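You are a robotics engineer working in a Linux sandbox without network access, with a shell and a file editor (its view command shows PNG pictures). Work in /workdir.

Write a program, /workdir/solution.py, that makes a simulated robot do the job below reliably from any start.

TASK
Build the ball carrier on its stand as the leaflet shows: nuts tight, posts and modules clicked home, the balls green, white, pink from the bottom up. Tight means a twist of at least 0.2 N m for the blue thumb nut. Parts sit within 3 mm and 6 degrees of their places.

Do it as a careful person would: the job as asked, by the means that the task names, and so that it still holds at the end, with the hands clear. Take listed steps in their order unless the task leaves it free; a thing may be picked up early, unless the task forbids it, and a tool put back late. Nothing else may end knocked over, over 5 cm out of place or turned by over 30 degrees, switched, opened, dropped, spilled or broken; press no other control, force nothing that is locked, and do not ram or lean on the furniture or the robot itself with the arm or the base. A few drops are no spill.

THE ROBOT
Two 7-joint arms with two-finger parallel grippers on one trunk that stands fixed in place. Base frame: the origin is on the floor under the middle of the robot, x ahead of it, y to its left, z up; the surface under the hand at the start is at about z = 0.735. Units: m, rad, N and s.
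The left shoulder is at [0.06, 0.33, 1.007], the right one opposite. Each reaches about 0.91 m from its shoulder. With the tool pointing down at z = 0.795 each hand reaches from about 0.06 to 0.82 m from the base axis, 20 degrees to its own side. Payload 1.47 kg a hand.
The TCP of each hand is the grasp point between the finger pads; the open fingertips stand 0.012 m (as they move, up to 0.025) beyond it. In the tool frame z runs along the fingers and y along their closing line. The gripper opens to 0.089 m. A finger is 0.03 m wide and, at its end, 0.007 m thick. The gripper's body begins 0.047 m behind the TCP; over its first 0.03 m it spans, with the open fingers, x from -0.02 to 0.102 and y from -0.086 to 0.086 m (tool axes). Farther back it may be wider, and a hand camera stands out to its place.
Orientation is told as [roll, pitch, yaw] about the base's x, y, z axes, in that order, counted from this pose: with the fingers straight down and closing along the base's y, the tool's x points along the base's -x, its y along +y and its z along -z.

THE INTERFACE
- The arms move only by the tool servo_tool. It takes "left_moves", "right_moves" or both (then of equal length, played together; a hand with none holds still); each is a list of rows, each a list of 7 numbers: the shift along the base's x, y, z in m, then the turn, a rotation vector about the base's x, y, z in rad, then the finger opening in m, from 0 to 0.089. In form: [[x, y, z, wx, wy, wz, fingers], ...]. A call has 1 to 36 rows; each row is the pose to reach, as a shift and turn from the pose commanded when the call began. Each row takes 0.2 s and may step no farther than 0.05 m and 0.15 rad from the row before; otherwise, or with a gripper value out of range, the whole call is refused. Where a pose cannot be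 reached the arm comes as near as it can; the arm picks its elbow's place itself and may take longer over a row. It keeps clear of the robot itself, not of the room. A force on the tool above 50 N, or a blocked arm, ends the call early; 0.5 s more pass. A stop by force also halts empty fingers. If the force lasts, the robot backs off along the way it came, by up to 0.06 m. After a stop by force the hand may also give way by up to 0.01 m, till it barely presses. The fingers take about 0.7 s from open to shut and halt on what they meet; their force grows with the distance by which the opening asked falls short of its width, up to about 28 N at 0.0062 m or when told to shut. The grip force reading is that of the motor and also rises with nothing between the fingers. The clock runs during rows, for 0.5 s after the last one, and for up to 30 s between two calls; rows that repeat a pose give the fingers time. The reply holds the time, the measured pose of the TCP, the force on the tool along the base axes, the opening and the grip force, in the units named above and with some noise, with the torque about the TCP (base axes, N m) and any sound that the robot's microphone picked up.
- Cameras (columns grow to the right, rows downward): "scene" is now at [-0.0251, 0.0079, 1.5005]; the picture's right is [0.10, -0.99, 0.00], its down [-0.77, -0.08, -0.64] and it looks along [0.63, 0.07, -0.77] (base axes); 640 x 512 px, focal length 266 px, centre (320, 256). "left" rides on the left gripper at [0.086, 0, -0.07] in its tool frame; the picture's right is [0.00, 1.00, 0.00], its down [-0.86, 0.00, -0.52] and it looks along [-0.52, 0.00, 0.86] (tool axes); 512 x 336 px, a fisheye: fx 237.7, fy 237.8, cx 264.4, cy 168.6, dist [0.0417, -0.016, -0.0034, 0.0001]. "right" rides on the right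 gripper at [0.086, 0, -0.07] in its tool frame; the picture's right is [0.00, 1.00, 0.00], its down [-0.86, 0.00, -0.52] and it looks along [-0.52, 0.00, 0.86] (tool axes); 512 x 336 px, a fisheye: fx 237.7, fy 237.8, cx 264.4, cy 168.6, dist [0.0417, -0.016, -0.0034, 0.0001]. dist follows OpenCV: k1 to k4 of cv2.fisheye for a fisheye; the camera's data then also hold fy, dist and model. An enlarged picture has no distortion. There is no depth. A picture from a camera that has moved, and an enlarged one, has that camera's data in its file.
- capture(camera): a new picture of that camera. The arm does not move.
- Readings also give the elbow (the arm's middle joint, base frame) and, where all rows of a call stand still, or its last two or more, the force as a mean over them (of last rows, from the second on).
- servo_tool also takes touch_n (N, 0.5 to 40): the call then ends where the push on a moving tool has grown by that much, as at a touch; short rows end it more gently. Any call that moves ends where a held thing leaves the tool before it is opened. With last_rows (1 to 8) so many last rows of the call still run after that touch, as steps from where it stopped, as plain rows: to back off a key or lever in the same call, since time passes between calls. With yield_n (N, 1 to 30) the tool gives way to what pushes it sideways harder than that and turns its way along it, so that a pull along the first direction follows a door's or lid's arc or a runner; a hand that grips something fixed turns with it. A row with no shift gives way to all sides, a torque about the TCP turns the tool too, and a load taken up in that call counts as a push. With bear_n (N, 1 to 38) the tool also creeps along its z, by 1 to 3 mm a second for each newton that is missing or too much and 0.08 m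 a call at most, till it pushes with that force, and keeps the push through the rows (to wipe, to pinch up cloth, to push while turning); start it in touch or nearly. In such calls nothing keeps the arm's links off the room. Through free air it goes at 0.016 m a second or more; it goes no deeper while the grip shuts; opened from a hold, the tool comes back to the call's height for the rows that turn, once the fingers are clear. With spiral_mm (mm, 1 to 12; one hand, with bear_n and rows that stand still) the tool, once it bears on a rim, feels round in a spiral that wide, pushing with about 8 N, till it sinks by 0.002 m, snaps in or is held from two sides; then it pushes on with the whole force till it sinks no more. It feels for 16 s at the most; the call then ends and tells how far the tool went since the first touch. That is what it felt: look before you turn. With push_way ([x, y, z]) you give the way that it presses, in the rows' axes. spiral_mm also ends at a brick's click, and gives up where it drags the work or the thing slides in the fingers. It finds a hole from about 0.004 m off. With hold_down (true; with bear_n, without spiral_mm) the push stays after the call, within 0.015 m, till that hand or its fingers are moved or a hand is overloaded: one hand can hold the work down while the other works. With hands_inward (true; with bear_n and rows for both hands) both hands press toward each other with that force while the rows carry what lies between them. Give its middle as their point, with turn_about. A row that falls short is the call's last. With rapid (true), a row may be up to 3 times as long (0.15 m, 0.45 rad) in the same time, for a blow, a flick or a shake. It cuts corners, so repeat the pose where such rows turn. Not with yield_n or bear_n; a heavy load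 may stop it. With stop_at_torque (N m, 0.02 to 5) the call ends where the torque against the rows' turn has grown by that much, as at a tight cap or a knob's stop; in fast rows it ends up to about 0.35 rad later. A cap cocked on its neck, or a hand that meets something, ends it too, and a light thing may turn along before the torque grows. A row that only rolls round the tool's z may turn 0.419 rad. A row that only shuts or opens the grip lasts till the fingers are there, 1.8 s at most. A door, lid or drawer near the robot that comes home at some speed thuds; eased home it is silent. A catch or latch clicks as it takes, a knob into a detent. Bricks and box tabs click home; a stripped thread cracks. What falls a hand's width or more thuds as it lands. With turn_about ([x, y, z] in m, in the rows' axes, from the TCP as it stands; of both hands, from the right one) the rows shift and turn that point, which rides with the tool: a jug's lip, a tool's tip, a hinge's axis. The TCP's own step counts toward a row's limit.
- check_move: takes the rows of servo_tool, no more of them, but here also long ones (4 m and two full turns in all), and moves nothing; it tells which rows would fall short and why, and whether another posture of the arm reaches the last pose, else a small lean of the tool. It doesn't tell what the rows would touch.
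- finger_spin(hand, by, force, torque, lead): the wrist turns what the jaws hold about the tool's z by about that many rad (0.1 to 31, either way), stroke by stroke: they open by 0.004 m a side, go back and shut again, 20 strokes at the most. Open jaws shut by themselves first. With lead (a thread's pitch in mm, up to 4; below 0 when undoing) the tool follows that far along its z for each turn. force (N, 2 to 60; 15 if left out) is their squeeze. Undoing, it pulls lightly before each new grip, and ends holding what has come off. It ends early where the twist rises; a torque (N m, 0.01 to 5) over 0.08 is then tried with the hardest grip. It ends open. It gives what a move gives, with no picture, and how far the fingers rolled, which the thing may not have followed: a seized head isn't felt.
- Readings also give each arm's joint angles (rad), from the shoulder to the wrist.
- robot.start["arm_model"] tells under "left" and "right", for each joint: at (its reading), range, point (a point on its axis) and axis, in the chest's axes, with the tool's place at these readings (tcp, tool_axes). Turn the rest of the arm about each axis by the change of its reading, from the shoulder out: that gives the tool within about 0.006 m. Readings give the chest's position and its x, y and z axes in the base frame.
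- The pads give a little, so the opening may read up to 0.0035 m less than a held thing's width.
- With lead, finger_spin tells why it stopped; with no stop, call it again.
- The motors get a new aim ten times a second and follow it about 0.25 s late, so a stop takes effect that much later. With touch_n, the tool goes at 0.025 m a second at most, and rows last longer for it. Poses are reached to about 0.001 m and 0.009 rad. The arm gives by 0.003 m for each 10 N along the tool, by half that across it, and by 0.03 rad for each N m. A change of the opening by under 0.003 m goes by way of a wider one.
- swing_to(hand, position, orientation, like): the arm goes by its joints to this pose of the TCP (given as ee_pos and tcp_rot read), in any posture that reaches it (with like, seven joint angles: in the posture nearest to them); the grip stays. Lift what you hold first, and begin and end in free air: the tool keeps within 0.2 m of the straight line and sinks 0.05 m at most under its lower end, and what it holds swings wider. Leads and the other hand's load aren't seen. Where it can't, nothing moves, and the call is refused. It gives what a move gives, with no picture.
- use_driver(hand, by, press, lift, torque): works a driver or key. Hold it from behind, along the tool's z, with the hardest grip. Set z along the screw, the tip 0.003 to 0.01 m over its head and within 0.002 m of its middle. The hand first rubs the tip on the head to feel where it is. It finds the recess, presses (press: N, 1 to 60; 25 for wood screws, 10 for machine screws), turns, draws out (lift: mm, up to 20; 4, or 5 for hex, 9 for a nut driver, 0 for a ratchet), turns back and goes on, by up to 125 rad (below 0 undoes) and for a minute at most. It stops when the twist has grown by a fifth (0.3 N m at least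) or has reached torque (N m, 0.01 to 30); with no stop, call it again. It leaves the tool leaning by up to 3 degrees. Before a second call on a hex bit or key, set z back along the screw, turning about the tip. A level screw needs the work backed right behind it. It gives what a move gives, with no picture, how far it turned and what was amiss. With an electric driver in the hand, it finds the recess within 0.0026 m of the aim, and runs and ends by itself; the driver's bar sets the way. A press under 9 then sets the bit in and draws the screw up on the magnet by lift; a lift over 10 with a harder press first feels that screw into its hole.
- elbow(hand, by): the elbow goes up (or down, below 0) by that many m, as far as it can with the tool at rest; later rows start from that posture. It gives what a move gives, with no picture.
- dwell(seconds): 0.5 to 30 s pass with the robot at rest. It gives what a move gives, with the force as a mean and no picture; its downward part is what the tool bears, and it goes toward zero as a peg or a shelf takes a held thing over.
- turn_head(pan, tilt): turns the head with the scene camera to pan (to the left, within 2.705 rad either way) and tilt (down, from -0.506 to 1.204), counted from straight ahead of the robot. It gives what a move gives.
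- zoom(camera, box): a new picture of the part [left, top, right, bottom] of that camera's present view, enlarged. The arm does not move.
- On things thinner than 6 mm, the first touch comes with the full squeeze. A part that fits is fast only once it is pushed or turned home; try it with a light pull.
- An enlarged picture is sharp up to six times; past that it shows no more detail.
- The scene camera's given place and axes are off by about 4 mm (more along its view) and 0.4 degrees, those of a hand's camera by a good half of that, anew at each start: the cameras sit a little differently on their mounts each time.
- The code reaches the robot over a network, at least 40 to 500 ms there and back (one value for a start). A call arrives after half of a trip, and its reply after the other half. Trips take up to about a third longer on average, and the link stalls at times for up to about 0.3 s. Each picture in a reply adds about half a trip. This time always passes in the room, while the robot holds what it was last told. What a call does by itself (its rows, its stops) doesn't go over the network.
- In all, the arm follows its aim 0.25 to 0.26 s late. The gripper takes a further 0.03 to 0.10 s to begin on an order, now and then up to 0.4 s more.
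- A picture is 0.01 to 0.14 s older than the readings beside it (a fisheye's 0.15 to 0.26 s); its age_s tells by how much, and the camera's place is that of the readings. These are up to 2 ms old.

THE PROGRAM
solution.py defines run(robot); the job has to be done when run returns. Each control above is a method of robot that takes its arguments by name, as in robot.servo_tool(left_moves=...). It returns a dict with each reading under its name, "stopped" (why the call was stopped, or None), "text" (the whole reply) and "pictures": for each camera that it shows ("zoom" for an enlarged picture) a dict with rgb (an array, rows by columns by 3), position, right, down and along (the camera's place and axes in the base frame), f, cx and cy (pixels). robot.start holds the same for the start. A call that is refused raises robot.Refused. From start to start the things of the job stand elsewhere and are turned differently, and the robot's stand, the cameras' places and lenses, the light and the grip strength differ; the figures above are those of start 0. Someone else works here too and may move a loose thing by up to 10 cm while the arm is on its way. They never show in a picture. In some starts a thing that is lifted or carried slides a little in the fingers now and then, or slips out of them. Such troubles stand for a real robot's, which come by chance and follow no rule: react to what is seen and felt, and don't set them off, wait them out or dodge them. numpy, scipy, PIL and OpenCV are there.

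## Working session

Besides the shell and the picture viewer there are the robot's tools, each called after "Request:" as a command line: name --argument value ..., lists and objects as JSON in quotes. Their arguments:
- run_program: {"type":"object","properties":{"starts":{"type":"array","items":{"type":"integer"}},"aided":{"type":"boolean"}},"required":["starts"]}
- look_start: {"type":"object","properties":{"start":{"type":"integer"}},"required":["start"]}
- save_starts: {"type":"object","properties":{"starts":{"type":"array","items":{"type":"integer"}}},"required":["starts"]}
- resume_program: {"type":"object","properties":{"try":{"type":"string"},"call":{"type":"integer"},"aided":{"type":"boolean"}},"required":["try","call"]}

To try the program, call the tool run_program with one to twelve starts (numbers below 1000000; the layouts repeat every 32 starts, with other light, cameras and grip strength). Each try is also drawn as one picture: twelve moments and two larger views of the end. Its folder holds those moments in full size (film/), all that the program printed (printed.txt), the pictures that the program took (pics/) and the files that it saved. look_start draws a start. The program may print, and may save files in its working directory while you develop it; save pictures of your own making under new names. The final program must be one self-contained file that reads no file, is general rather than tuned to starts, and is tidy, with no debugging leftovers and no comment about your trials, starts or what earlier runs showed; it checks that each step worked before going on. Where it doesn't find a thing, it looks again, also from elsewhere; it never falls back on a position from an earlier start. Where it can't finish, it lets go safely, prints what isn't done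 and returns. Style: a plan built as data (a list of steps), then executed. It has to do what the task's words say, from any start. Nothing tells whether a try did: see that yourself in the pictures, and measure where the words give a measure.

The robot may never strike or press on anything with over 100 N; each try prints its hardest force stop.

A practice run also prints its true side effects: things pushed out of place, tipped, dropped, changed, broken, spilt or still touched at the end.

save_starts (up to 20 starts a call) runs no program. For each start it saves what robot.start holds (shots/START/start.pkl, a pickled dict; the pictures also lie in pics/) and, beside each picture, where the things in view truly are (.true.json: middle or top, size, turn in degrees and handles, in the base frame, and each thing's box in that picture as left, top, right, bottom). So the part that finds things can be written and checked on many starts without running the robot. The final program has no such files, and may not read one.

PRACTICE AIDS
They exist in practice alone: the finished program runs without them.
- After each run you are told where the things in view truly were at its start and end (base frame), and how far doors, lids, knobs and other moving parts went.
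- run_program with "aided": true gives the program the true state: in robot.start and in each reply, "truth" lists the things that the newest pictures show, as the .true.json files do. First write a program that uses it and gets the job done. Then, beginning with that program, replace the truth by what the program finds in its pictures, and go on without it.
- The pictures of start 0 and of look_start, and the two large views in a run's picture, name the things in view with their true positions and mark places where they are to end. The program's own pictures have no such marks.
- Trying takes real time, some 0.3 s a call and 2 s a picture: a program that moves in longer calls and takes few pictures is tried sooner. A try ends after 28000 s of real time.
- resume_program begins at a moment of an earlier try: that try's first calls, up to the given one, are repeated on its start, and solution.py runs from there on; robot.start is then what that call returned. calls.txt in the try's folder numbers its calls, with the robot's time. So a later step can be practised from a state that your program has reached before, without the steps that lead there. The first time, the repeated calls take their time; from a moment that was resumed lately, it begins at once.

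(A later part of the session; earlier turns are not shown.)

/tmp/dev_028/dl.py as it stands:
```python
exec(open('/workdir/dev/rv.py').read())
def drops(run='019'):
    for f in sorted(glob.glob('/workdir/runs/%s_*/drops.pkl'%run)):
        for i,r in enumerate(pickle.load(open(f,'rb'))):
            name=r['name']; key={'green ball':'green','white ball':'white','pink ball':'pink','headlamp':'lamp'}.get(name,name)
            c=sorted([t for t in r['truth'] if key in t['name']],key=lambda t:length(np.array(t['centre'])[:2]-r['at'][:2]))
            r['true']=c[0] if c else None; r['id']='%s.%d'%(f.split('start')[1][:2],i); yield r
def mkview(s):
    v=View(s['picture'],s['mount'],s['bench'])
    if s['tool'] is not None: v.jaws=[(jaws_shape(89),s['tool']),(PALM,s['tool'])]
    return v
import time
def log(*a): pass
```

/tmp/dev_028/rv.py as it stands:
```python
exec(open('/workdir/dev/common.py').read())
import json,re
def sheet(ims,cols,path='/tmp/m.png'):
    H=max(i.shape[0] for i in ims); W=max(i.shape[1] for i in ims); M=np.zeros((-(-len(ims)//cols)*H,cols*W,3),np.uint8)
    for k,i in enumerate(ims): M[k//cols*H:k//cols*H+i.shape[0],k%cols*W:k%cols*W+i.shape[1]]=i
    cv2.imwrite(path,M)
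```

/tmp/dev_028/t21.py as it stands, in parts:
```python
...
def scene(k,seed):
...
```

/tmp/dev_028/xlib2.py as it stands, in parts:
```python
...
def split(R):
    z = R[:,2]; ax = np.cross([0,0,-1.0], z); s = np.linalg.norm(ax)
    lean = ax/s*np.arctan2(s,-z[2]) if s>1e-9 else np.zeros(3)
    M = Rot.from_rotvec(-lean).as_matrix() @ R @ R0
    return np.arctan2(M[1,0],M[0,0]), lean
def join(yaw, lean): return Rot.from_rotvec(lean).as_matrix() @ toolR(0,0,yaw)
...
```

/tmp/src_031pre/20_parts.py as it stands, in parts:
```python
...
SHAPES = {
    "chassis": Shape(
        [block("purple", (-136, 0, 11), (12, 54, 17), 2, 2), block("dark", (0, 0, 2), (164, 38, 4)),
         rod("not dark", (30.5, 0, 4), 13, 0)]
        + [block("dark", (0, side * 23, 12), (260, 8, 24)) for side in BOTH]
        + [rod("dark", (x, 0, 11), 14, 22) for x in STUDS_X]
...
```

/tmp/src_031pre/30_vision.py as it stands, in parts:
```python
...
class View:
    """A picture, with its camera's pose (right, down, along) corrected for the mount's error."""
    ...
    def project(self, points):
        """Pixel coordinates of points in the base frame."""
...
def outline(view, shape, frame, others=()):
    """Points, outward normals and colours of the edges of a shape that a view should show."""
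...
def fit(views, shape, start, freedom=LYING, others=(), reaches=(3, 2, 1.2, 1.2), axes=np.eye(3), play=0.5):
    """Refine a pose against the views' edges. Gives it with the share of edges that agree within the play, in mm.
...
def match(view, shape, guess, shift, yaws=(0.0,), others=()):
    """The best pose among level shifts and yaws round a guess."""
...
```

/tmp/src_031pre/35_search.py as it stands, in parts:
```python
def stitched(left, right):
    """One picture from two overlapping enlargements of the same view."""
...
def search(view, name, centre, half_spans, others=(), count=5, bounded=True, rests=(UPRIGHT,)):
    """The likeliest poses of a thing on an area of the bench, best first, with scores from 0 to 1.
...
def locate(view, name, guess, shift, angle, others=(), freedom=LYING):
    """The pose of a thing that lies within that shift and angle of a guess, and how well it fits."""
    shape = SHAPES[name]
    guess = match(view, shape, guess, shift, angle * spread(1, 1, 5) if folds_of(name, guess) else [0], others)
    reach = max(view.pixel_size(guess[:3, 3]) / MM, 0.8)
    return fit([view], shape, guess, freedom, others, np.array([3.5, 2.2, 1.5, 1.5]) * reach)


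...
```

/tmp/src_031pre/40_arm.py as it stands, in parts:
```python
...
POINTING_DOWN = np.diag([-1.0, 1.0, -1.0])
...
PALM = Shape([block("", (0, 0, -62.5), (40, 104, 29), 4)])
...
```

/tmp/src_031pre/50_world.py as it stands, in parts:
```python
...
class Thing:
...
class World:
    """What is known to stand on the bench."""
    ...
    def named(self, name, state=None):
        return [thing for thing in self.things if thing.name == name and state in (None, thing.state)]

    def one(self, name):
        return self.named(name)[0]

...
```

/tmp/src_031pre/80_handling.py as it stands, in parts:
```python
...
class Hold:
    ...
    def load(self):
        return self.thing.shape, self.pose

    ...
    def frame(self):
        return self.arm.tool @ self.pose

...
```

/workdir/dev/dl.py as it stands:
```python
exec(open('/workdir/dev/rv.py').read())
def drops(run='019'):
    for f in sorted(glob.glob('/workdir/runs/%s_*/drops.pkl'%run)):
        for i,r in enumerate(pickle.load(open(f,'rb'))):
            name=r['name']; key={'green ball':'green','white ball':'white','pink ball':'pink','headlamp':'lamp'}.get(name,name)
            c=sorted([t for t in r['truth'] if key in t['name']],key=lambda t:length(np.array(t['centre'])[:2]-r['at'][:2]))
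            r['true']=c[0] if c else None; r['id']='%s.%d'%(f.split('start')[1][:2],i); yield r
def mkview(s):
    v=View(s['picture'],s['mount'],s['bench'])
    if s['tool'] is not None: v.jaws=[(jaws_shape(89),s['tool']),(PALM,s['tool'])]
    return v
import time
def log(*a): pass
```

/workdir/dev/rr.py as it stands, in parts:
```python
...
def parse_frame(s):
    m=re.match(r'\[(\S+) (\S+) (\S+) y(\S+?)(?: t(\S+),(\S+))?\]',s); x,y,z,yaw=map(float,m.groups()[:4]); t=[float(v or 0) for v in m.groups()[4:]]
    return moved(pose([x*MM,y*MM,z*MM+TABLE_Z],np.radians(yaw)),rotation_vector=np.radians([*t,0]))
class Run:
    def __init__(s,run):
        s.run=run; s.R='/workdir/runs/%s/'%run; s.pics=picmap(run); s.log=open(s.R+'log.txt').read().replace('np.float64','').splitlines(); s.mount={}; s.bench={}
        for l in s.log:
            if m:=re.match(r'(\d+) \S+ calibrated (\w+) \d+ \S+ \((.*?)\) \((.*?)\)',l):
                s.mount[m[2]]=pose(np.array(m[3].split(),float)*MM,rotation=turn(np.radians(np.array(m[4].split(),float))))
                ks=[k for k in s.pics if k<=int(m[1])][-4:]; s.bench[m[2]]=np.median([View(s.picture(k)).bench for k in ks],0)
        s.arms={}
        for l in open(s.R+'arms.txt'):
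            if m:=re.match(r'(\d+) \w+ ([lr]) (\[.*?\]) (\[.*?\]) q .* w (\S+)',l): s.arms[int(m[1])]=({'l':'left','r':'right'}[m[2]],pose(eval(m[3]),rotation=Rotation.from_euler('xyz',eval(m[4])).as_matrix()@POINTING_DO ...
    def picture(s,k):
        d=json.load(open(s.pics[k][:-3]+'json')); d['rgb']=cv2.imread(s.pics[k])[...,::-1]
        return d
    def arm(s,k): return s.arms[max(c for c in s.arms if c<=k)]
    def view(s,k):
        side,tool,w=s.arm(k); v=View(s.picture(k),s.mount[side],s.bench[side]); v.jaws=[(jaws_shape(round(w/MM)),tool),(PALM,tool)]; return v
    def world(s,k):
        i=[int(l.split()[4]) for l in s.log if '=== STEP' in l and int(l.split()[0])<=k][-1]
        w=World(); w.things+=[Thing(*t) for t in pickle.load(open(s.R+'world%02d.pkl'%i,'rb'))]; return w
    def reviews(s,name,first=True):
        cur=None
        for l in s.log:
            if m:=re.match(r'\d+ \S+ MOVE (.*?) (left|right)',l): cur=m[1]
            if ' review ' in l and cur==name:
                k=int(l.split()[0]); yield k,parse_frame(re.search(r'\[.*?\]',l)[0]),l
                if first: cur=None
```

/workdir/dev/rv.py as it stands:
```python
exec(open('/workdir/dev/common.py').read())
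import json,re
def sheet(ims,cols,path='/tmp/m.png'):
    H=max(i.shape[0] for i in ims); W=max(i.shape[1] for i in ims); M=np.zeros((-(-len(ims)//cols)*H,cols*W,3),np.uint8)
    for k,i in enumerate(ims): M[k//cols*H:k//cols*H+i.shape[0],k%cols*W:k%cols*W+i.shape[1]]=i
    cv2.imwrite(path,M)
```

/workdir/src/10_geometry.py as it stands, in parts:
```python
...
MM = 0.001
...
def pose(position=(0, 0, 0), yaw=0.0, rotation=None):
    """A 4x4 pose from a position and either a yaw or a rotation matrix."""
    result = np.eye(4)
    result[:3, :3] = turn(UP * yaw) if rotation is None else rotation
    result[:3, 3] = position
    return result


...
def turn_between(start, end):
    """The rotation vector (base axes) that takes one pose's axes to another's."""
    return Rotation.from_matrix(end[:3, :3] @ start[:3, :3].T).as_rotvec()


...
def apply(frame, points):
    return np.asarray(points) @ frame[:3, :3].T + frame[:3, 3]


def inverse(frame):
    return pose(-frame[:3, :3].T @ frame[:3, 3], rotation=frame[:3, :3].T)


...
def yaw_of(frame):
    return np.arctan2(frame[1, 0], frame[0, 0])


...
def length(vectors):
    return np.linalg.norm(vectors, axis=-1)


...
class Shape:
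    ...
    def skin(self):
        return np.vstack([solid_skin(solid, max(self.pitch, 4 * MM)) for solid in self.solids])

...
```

View /tmp/m.png

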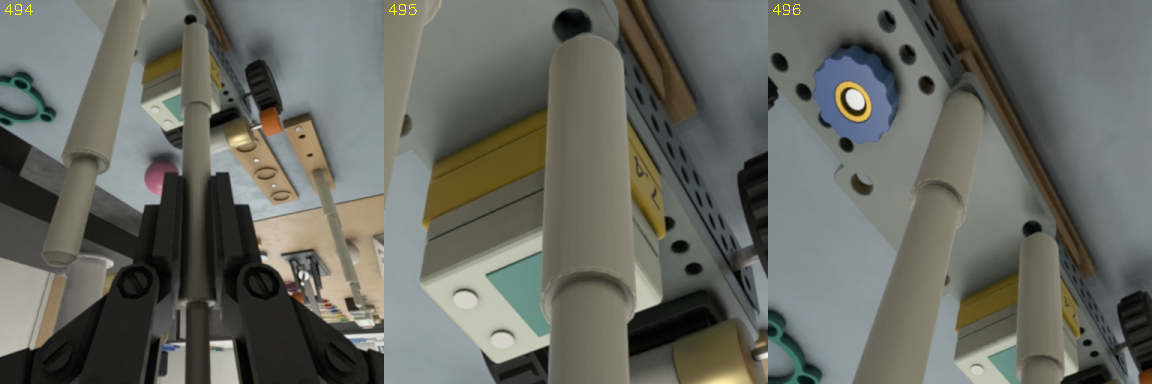

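```bash
cd /workdir; cat > /tmp/b2.py <<'E'
exec(open('/workdir/dev/dl.py').read())
import re
rows=[]
for d in sorted(glob.glob('/workdir/runs/0[23]*_start*')):
    try: L=open(d+'/log.txt').read().splitlines(); A=open(d+'/arms.txt').read().splitlines()
    except: continue
    steps=[(int(l.split()[0]),int(l.split()[4])) for l in L if '=== STEP' in l]
    if not steps: continue
    touch={int(l.split()[0]) for l in L if 'TOUCH' in l or 'stopped in row' in l}
    W={}
    for l in A:
        m=re.match(r'(\d+) \w+ ([lr]) (\[.*?\]) (\[.*?\]) q .* w (\S+)',l)
        if not m: continue
        k=int(m[1]); s=[i for c,i in steps if c<k]
        if not s: continue
        i=s[-1]
        if i not in W:
            try: W[i]=pickle.load(open(d+'/world%02d.pkl'%i,'rb'))
            except: W[i]=[]
        tool=pose(eval(m[3]),rotation=Rotation.from_euler('xyz',eval(m[4])).as_matrix()@POINTING_DOWN)
        posts=[(f,st) for n,f,st in W[i] if n=='post' and (st=='built' or (not 10<=i<=13 and f[2,2]>0.99))]
        for f,st in posts:
            p=apply(inverse(tool),apply(f,[0,0,0.175]))/MM
            if -60<p[0]<130 and abs(p[1])<70 and -110<p[2]<-40: rows.append((d[-12:],k,i,k in touch,*p.round()))
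pickle.dump(rows,open('/tmp/rows.pkl','wb'))
print(len(rows))
import matplotlib; matplotlib.use('Agg')
E
python /tmp/b2.py 2>&1 | tail -3; python - <<'E'
import pickle,numpy as np
R=pickle.load(open('/tmp/rows.pkl','rb'))
seen=set()
for r in sorted(R,key=lambda r:r[4]):
    key=(r[0],r[2],round(r[4]/8),round(r[5]/8))
    if 15<r[4]<110 and abs(r[5])<62 and r[6]<-43 and key not in seen: seen.add(key); print(r[0],r[1],r[2],int(r[3]),[int(v) for v in r[4:]],end=' | ')
E
```

```text
    import matplotlib; matplotlib.use('Agg')
    ^^^^^^^^^^^^^^^^^
ModuleNotFoundError: No module named 'matplotlib'
031_start100 610 11 1 [18, -26, -45] | 031_start100 578 11 1 [21, -27, -46] | 031_start100 579 11 1 [21, -28, -45] | /020_start10 472 14 0 [25, -27, -46] | /020_start10 474 14 0 [25, 25, -46] | /020_start41 413 14 0 [25, 26, -45] | /020_start41 413 14 0 [25, -26, -46] | 031_start111 621 14 0 [25, 25, -44] | 031_start111 621 14 0 [25, -27, -44] | 031_start111 623 14 0 [25, -28, -44] | /020_start15 462 14 0 [26, -25, -45] | /020_start15 462 14 0 [26, 27, -46] | s/020_start8 478 14 0 [26, 26, -46] | s/020_start8 478 14 0 [26, -26, -45] | /029_start64 425 14 0 [26, -25, -46] | /029_start64 425 14 0 [26, 27, -46] | /029_start81 516 14 0 [26, -28, -46] | s/020_start6 468 14 0 [27, -27, -45] | /029_start73 413 14 0 [27, -26, -46] | /029_start73 413 14 0 [27, 26, -46] | /029_start75 386 14 0 [27, 25, -46] | /029_start75 386 14 0 [27, -27, -46] | s/020_start6 468 14 0 [28, 25, -46] | /023_start36 684 11 1 [28, 26, -44] | /020_start10 401 11 1 [29, 27, -52] | s/020_start4 448 11 0 [29, 27, -52] | 031_start100 519 11 1 [29, -25, -46] | 031_start100 532 11 1 [29, -30, -46] | /023_start36 693 11 1 [30, 31, -46] | /029_start68 516 11 1 [31, 25, -48] | /029_start81 516 14 0 [31, 24, -45] | /023_start38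 294 5 0 [46, 61, -104] | /031_start98 59 0 0 [47, 21, -91] | /023_start34 894 7 0 [48, 41, -81] | /023_start34 896 7 0 [53, 45, -102] | /029_start75 422 15 0 [57, -31, -44] | /029_start67 893 18 0 [62, -17, -50] | /023_start46 1048 11 0 [66, 51, -77] | /023_start38 610 15 0 [67, -50, -57] | /023_start44 286 9 0 [67, -41, -83] | /029_start72 579 18 0 [68, -48, -56] | 031_start108 319 9 0 [68, -42, -83] | /029_start71 270 7 0 [70, -52, -82] | /029_start68 441 9 0 [71, 59, -72] | /023_start38 671 17 0 [72, -29, -44] | 031_start102 477 17 0 [73, -48, -57] | 031_start103 245 7 0 [73, -55, -83] | /031_start96 691 14 0 [73, 52, -49] | /029_start67 856 17 0 [75, 45, -109] | /029_start68 931 18 0 [79, -23, -47] | /031_start96 690 14 0 [81, -18, -44] | /031_start96 691 14 0 [82, 1, -46] | /029_start65 429 16 0 [84, -40, -44] | /029_start73 481 18 0 [84, 40, -109] | /031_start96 690 14 0 [85, 34, -48] | /031_start98 59 0 0 [87, 44, -91] | /029_start71 42 0 0 [89, -47, -92] | /020_start10 62 0 0 [91, -39, -93] | /023_start38 735 18 0 [91, -28, -45] | /023_start42 63 0 0 [91, -37, -53] | 031_start103 42 0 0 [91, -46, -93] | 031_start106 57 0 0 [91, -37, -94] | 031_start115 238 7 0 [91, -51, -83] | /023_start38 703 18 0 [92, -29, -45] | /023_start42 60 0 0 [92, -39, -92] | /028_start42 60 0 0 [92, -39, -92] | /029_start67 850 17 0 [95, -53, -98] | /031_start96 585 13 0 [95, 43, -77] | 031_start115 715 16 0 [102, -57, -70] | /029_start72 442 14 0 [103, -60, -87] | 031_start115 734 17 0 [103, -56, -64] | /029_start72 479 15 0 [104, -53, -51] | /029_start75 523 17 0 [104, -49, -55] | /023_start38 618 15 0 [105, -55, -85] | 
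```

```bash
cd /workdir; cat > /tmp/b1.py <<'E'
exec(open('/workdir/dev/rr.py').read())
r=Run('031_start100'); w=r.world(500)
ims=[]
for k in (494,):
    v=r.view(k); im=np.ascontiguousarray((255*(v.picture['rgb'][...,::-1]/255.)**0.6).astype(np.uint8)); im=cv2.resize(im,None,fx=2,fy=2,interpolation=cv2.INTER_CUBIC)
    t=[t for t in w.things if t.name=='post' and t.state=='built'][0]
    p,n,c=outline(v,t.shape,t.frame)
    for q in v.project(p): cv2.circle(im,tuple((2*q).astype(int)),1,(0,255,255),-1)
    side,tool,wd=r.arm(k)
    for s in (PALM,):
        for q in v.project(apply(tool,s.skin[s.skin[:,2]>-0.049])): cv2.circle(im,tuple((2*q).astype(int)),1,(0,0,255),-1)
    print(fit([v],t.shape,t.frame,(1e-3,1e-3,1e-5,0.05,0.05,1e-5),(),(6,4,3,2,1.2))[0].round(4), t.frame[:3,3])
    ims.append(im)
cv2.imwrite('/tmp/m.png',np.hstack(ims))
E
python /tmp/b1.py; grep -E "^(47[0-9]|48[0-4]) " runs/031_start100/log.txt | sed 's/np.float64//g' | cut -c1-170
```

```text
[[ 0.01  1.   -0.03  0.65]
 [-1.    0.01 -0.01  0.21]
 [-0.01  0.03  1.    0.79]
 [ 0.    0.    0.    1.  ]] [0.65 0.21 0.79]
470 t1482 closed 11.60 12.00 (27.70) (0.71 0.81 0.19) elbow (1.27 -6.23 -0.22)
475 t1493 review [650.0 205.6 79.3 y-90.5 t0.3,-0.0] kept 0.74 [651.3 204.9 80.8 y-89.8 t-0.6,0.3] slid 0.79 [651.4 204.8 80.0 y-90.5 t-0.6,0.4] 11.60
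476 t1493 sight deck 0.63 [624.9 160.4 46.0 y-89.6] [624.2 159.5 46.0 y-90.3]
478 t1496 above [651.4 205.8 69.0 y-89.9 t-0.1,-0.1] [650.5 206.6 56.0 y-89.6]
479 t1500    > servo_tool heard: snap / stopped in row 15 (right hand): TOUCH heard: snap
479 t1500 lowered 0.54 [651.3 206.3 56.5 y-89.9 t-0.2,-0.2] (0.10 0.20 0.00) (-0.01 -0.01 0.00)
479 t1500 seated [651.3 206.3 56.5 y-89.9 t-0.2,-0.2] [650.5 206.6 56.0 y-89.6]
481 t1503 === STEP 11 post real 1871
```

View /tmp/m.png

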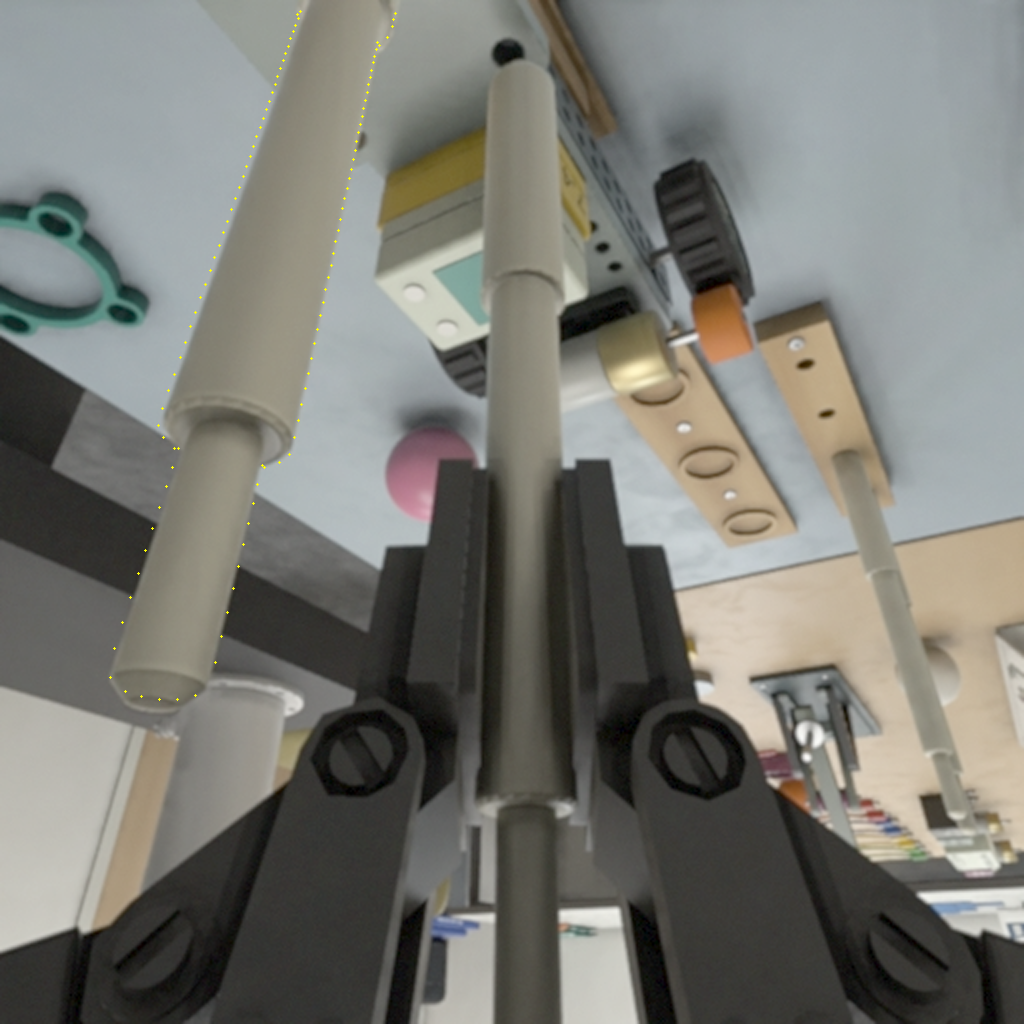

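```bash
cd /workdir; cat > /tmp/b3.py <<'E'
exec(open('/workdir/dev/rr.py').read())
out=[];n=0
for d in sorted(glob.glob('/workdir/runs/0[23]*_start*')):
    if d.split('/')[-1][:3] not in ('023','028','029','031'): continue
    try: L=open(d+'/log.txt').read().replace('np.float64','').splitlines()
    except: continue
    cur=None;k=0
    for i,l in enumerate(L):
        if m:=re.match(r'\d+ \S+ MOVE (.*?) (left|right)',l): cur=m[1];k=0
        if m:=re.search(r'review (\[.*?\]) kept (\S+) (\[.*?\]) slid (\S+) (\[.*?\])',l):
            a,b=parse_frame(m[3]),parse_frame(m[5]); s,t=float(m[2]),float(m[4]); k+=1; n+=1
            hull=SHAPES[cur].hull; dist=length(apply(a,hull)-apply(b,hull)).max()/MM; ang=np.degrees(length(turn_between(a,b)))
            if t>s+0.08 and ang>2.5 and s>0.6*t:
                nxt=next((x for x in L[i+1:] if ' seated ' in x or 'TROUBLE' in x or ' review ' in x or 'MOVE' in x),'')
                out.append('%s:%s %s#%d %.2f/%.2f %.0fdeg %.0fmm>%s'%(d.split('start')[1],l.split()[0],cur[:5],k,s,t,ang,dist,nxt.split()[2][:4] if nxt else ''))
print(n,len(out)); print(' | '.join(out))
E
python /tmp/b3.py
```

```text
1104 59
34:64 nut#1 0.62/0.80 3deg 4mm>MOVE | 34:377 headl#1 0.58/0.70 5deg 4mm>revi | 34:380 headl#2 0.58/0.73 9deg 6mm>revi | 34:383 headl#3 0.49/0.66 8deg 5mm>revi | 34:386 headl#4 0.53/0.68 8deg 5mm>TROU | 34:390 headl#5 0.44/0.66 4deg 5mm>MOVE | 34:423 headl#1 0.71/0.87 10deg 7mm>TROU | 34:1164 batte#5 0.74/0.89 5deg 3mm>MOVE | 36:564 batte#2 0.89/0.99 6deg 3mm>seat | 37:256 headl#1 0.58/0.71 3deg 3mm>revi | 37:259 headl#2 0.49/0.68 3deg 3mm>revi | 37:315 batte#1 0.89/1.00 5deg 4mm>revi | 38:157 deck#1 0.42/0.67 3deg 9mm>MOVE | 42:928 batte#1 0.79/0.92 3deg 3mm>MOVE | 44:225 headl#1 0.67/0.89 7deg 5mm>revi | 44:232 headl#2 0.79/0.97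 7deg 5mm>seat | 46:270 nut#1 0.34/0.48 8deg 5mm>revi | 46:300 nut#1 0.35/0.44 7deg 3mm>revi | 47:251 headl#2 0.44/0.64 3deg 5mm>revi | 47:254 headl#3 0.46/0.62 4deg 4mm>revi | 47:263 headl#5 0.49/0.65 4deg 4mm>revi | 47:266 headl#6 0.55/0.68 3deg 5mm>seat | 50:205 headl#1 0.65/0.87 6deg 5mm>seat | 64:254 headl#1 0.59/0.87 8deg 5mm>seat | 65:195 headl#1 0.65/0.75 3deg 2mm>revi | 67:311 batte#2 0.82/0.99 5deg 2mm>seat | 67:448 post#1 0.75/0.84 11deg 30mm>MOVE | 67:474 post#1 0.67/0.85 15deg 41mm>MOVE | 67:622 post#1 0.61/0.78 75deg 192mm>MOVE | 68:329 headl#2 0.51/0.61 3deg 2mm>revi | 71:251 headl#1 0.77/0.97 7deg 4mm>seat | 75:211 headl#1 0.55/0.83 7deg 5mm>seat | 77:365 headl#1 0.74/0.98 6deg 4mm>MOVE | 77:382 headl#1 0.58/0.94 8deg 6mm>seat | 81:210 nut#1 0.42/0.62 105deg 32mm>MOVE | 81:382 batte#1 0.77/0.93 6deg 3mm>seat | 82:125 nut#1 0.36/0.46 5deg 2mm>revi | 82:183 headl#2 0.52/0.62 3deg 2mm>revi | 82:315 recei#1 0.25/0.41 49deg 30mm>revi | 82:318 recei#2 0.26/0.41 13deg 12mm>revi | 82:353 recei#8 0.40/0.51 3deg 10mm>revi | 100:346 recei#1 0.84/0.92 3deg 3mm>MOVE | 100:536 post#5 0.60/0.69 4deg 11mm>revi | 100:557 post#7 0.49/0.68 7deg 18mm>revi | 100:565 post#8 0.50/0.70 7deg 18mm>revi | 100:574 post#9 0.58/0.69 7deg 20mm>revi | 100:584 post#10 0.56/0.69 6deg 18mm>revi | 100:595 post#11 0.61/0.75 8deg 22mm>revi | 100:616 post#13 0.59/0.85 6deg 18mm>MOVE | 102:235 headl#1 0.57/0.65 3deg 3mm>revi | 106:296 batte#1 0.66/0.91 6deg 3mm>revi | 108:255 headl#1 0.73/0.83 7deg 5mm>revi | 108:262 headl#2 0.67/0.90 7deg 5mm>seat | 110:312 batte#2 0.71/0.88 5deg 2mm>seat | 111:206 nut#1 0.39/0.48 7deg 5mm>revi | 111:240 headl#3 0.55/0.66 3deg 3mm>revi | 111:312 motor#6 0.50/0.72 3deg 3mm>revi | 115:218 headl#1 0.66/0.86 6deg 3mm>revi | 115:225 headl#2 0.67/0.80 6deg 3mm>seat
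```

```bash
cd /workdir; cat dev/rv.py | head -30; cat dev/ed.py; cat dev/t8.py | head -50; python - <<'E'
import json,glob
from PIL import Image
for s in (100,112):
    print(sorted(glob.glob('runs/031_start%d/pics/*scene.png'%s)))
E
```

```text
exec(open('/workdir/dev/common.py').read())
import json,re
def sheet(ims,cols,path='/tmp/m.png'):
    H=max(i.shape[0] for i in ims); W=max(i.shape[1] for i in ims); M=np.zeros((-(-len(ims)//cols)*H,cols*W,3),np.uint8)
    for k,i in enumerate(ims): M[k//cols*H:k//cols*H+i.shape[0],k%cols*W:k%cols*W+i.shape[1]]=i
    cv2.imwrite(path,M)
def edit(f,*pairs):
    s=open('/workdir/src/'+f).read()
    for a,b in pairs:
        assert s.count(a)==1,(f,a,s.count(a))
        s=s.replace(a,b)
    open('/workdir/src/'+f,'w').write(s)
def between(f,a,b,new):
    s=open('/workdir/src/'+f).read(); i=s.index(a); j=s.index(b,i) if b else len(s)
    open('/workdir/src/'+f,'w').write(s[:i]+new+s[j:])
# offline planner check on true layouts
exec(open('/workdir/dev/t6.py').read().split("if __name__")[0])
STANDS={0:(611,105),1:(610,207),2:(574,109),3:(528,63),4:(619,160),5:(516,14),6:(672,55),7:(516,58),9:(567,119),11:(627,53),13:(571,152),14:(529,174),15:(677,118),17:(585,108),18:(523,108),8:(522,210)}
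class FakeArm(Arm):
    def __init__(s,side): s.side=side; s.sign=1 if side=='left' else -1; s.shoulder=np.array([0.06,s.sign*0.33,1.007]); s.shunned=[]
class FakeView:
    def __init__(s,c): s.c=c
    def shows(s,p): return np.ones(p.shape[:-1],bool)
    def over_bench(s,p): return s.sample(0,p,0)>0
    def sample(s,col,p,b): return ((p[...,0]>s.c[0]-0.265)&(p[...,1]>s.c[1]-0.44)).astype(float)
def layout(k):
    fs=sorted(glob.glob('/workdir/runs/0[12]*_start%d/world00.pkl'%k)+glob.glob('/workdir/runs/0[2-9]*_start%d/world00.pkl'%(k+32)))
    if fs and fs[-1]>'/workdir/runs/017':
        w=World(); w.things+=[Thing(*t) for t in pickle.load(open(fs[-1],'rb'))]
        return w,FakeView(w.one('stand').frame[:3,3])
    w=World(); c=np.array([*STANDS[k],735])*MM
    for n,d,yaw in (('stand',(0,0),-90),('post holder',(58,-300),90),('ball tray',(-10,-300),90),('wheel tray',(33,274),90),('gear',(-77,505),0),('leaflet',(148,10),0),('leaflet',(148,800),0)):
        w.things.append(Thing(n,pose(c+np.array([*d,0])*MM,np.radians(yaw)),'fixed'))
    for x in (-69,-23,23,69): w.things.append(Thing('post',w.one('post holder').frame@pose([x*MM,0,0.015])))
    for n,ts in truth(k).items():
        for t in ts:
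            if n not in SHAPES: continue
            yaw=np.radians(t['yaw']); p=np.array(t['centre'])-turn(UP*yaw)@SHAPES[n].middle; p[2]=max(0.735,p[2]) if n=='wheelset' or 'ball' in n else 0.735
            w.things.append(Thing(n,pose(p,yaw)))
    return w,FakeView(c)
def log(*a): pass
if __name__=='__main__':
  arms=[FakeArm('left'),FakeArm('right')]
  for k in map(int,sys.argv[1].split(',')):
    w,view=layout(k); out=[]; T0=time.time(); P=Planner(w,arms)
    for st in PLAN:
        t0=time.time()
        for tries in range(8):
            try: move,spot=P.next_move(st,view)
            except Trouble as e: out.append('%s:NONE'%st.part); move=None; break
            if spot is None: break
            out.append('<%s %s%d/%.1f to %d,%d>'%(move.thing.name,move.arm.side[0],round(np.degrees(np.arcsin((move.thing.frame@move.pick.tool)[2,0]))),move.cost,*(spot[:2,3]*1e3))); move.thing.frame=spot
        th=move.thing if move else w.named(st.part,'loose')[0]
        if move:
            a=move.arm; berth=st.berth(w)
            s=moved(th.frame@move.pick.tool,UP*LIFT); g=moved(berth.frame@move.place.tool,UP*berth.hover)
            r=route(a,s,g,None,move.pick.width,w.cloud(th),(th.shape,inverse(move.pick.tool)))
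            if move.cost>1.5 or not r: out.append('%s:%s%d/%.1f%s'%(st.part[:6],a.side[0],round(np.degrees(np.arcsin((move.thing.frame@move.pick.tool)[2,0]))),move.cost,'' if r else ' NOROUTE'))
        th.frame=st.target(w); th.state='built'; th.step=st
        if time.time()-t0>10: out.append('[%s %.0fs]'%(st.part[:4],time.time()-t0))
    print(k,' '.join(out),'%.0fs'%(time.time()-T0),flush=True)
['runs/031_start100/pics/000_scene.png', 'runs/031_start100/pics/008_scene.png']
['runs/031_start112/pics/000_scene.png', 'runs/031_start112/pics/007_scene.png']
```

```bash
cd /workdir; cat > /tmp/b4.py <<'E'
exec(open('/workdir/dev/rr.py').read())
def head(r,k): return View(stitched(r.picture(k-1),r.picture(k)))
ims=[]
for s in (96,100,103,112,111,108):
    r=Run('031_start%d'%s); v=head(r,8); w=World(); w.things+=[Thing(*t) for t in pickle.load(open(r.R+'world00.pkl','rb'))]
    st=w.one('stand').frame[:3,3]
    f=locate(v,'leaflet',pose(st+[0.145,-0.87,0]),0.09,0.15); f=locate(v,'leaflet',f[0],0.02,0.04)
    print(s,((f[0][:3,3]-st)/MM).round(),round(np.degrees(yaw_of(f[0]))),round(f[1],2),[((t.frame[:3,3]-st)/MM).round()[:2] for t in w.named('leaflet')+w.named('gear')], v.rgb.shape)
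    im=np.ascontiguousarray(v.picture['rgb'][...,::-1].astype(np.uint8))
    for q in v.project(outline(v,SHAPES['leaflet'],f[0])[0]): cv2.circle(im,tuple(q.astype(int)),2,(0,0,255),-1)
    ims.append(cv2.resize(im,None,fx=.55,fy=.55,interpolation=cv2.INTER_AREA))
sheet(ims,2)
E
python /tmp/b4.py
```

```text
96 [ 118. -894.    0.] 0 0.43 [array([136.,  43.]), array([146., 798.]), array([-79., 507.])] (512, 1145, 3)
100 [ 105. -894.    0.] 0 0.48 [array([163.,   9.]), array([150., 803.])] (512, 1145, 3)
103 [ 131. -895.    0.] -1 0.0 [array([152.,  20.]), array([148., 799.]), array([-75., 512.])] (512, 1146, 3)
112 [ 114. -890.    0.] 0 0.44 [array([147., -12.]), array([147., 794.])] (512, 1146, 3)
111 [ 126. -897.    0.] 1 0.53 [array([158., -33.]), array([149., 804.]), array([-80., 505.])] (512, 1146, 3)
108 [ 257. -884.    0.] 9 0.0 [array([166.,  -4.]), array([149., 807.]), array([-80., 505.])] (512, 1146, 3)
```

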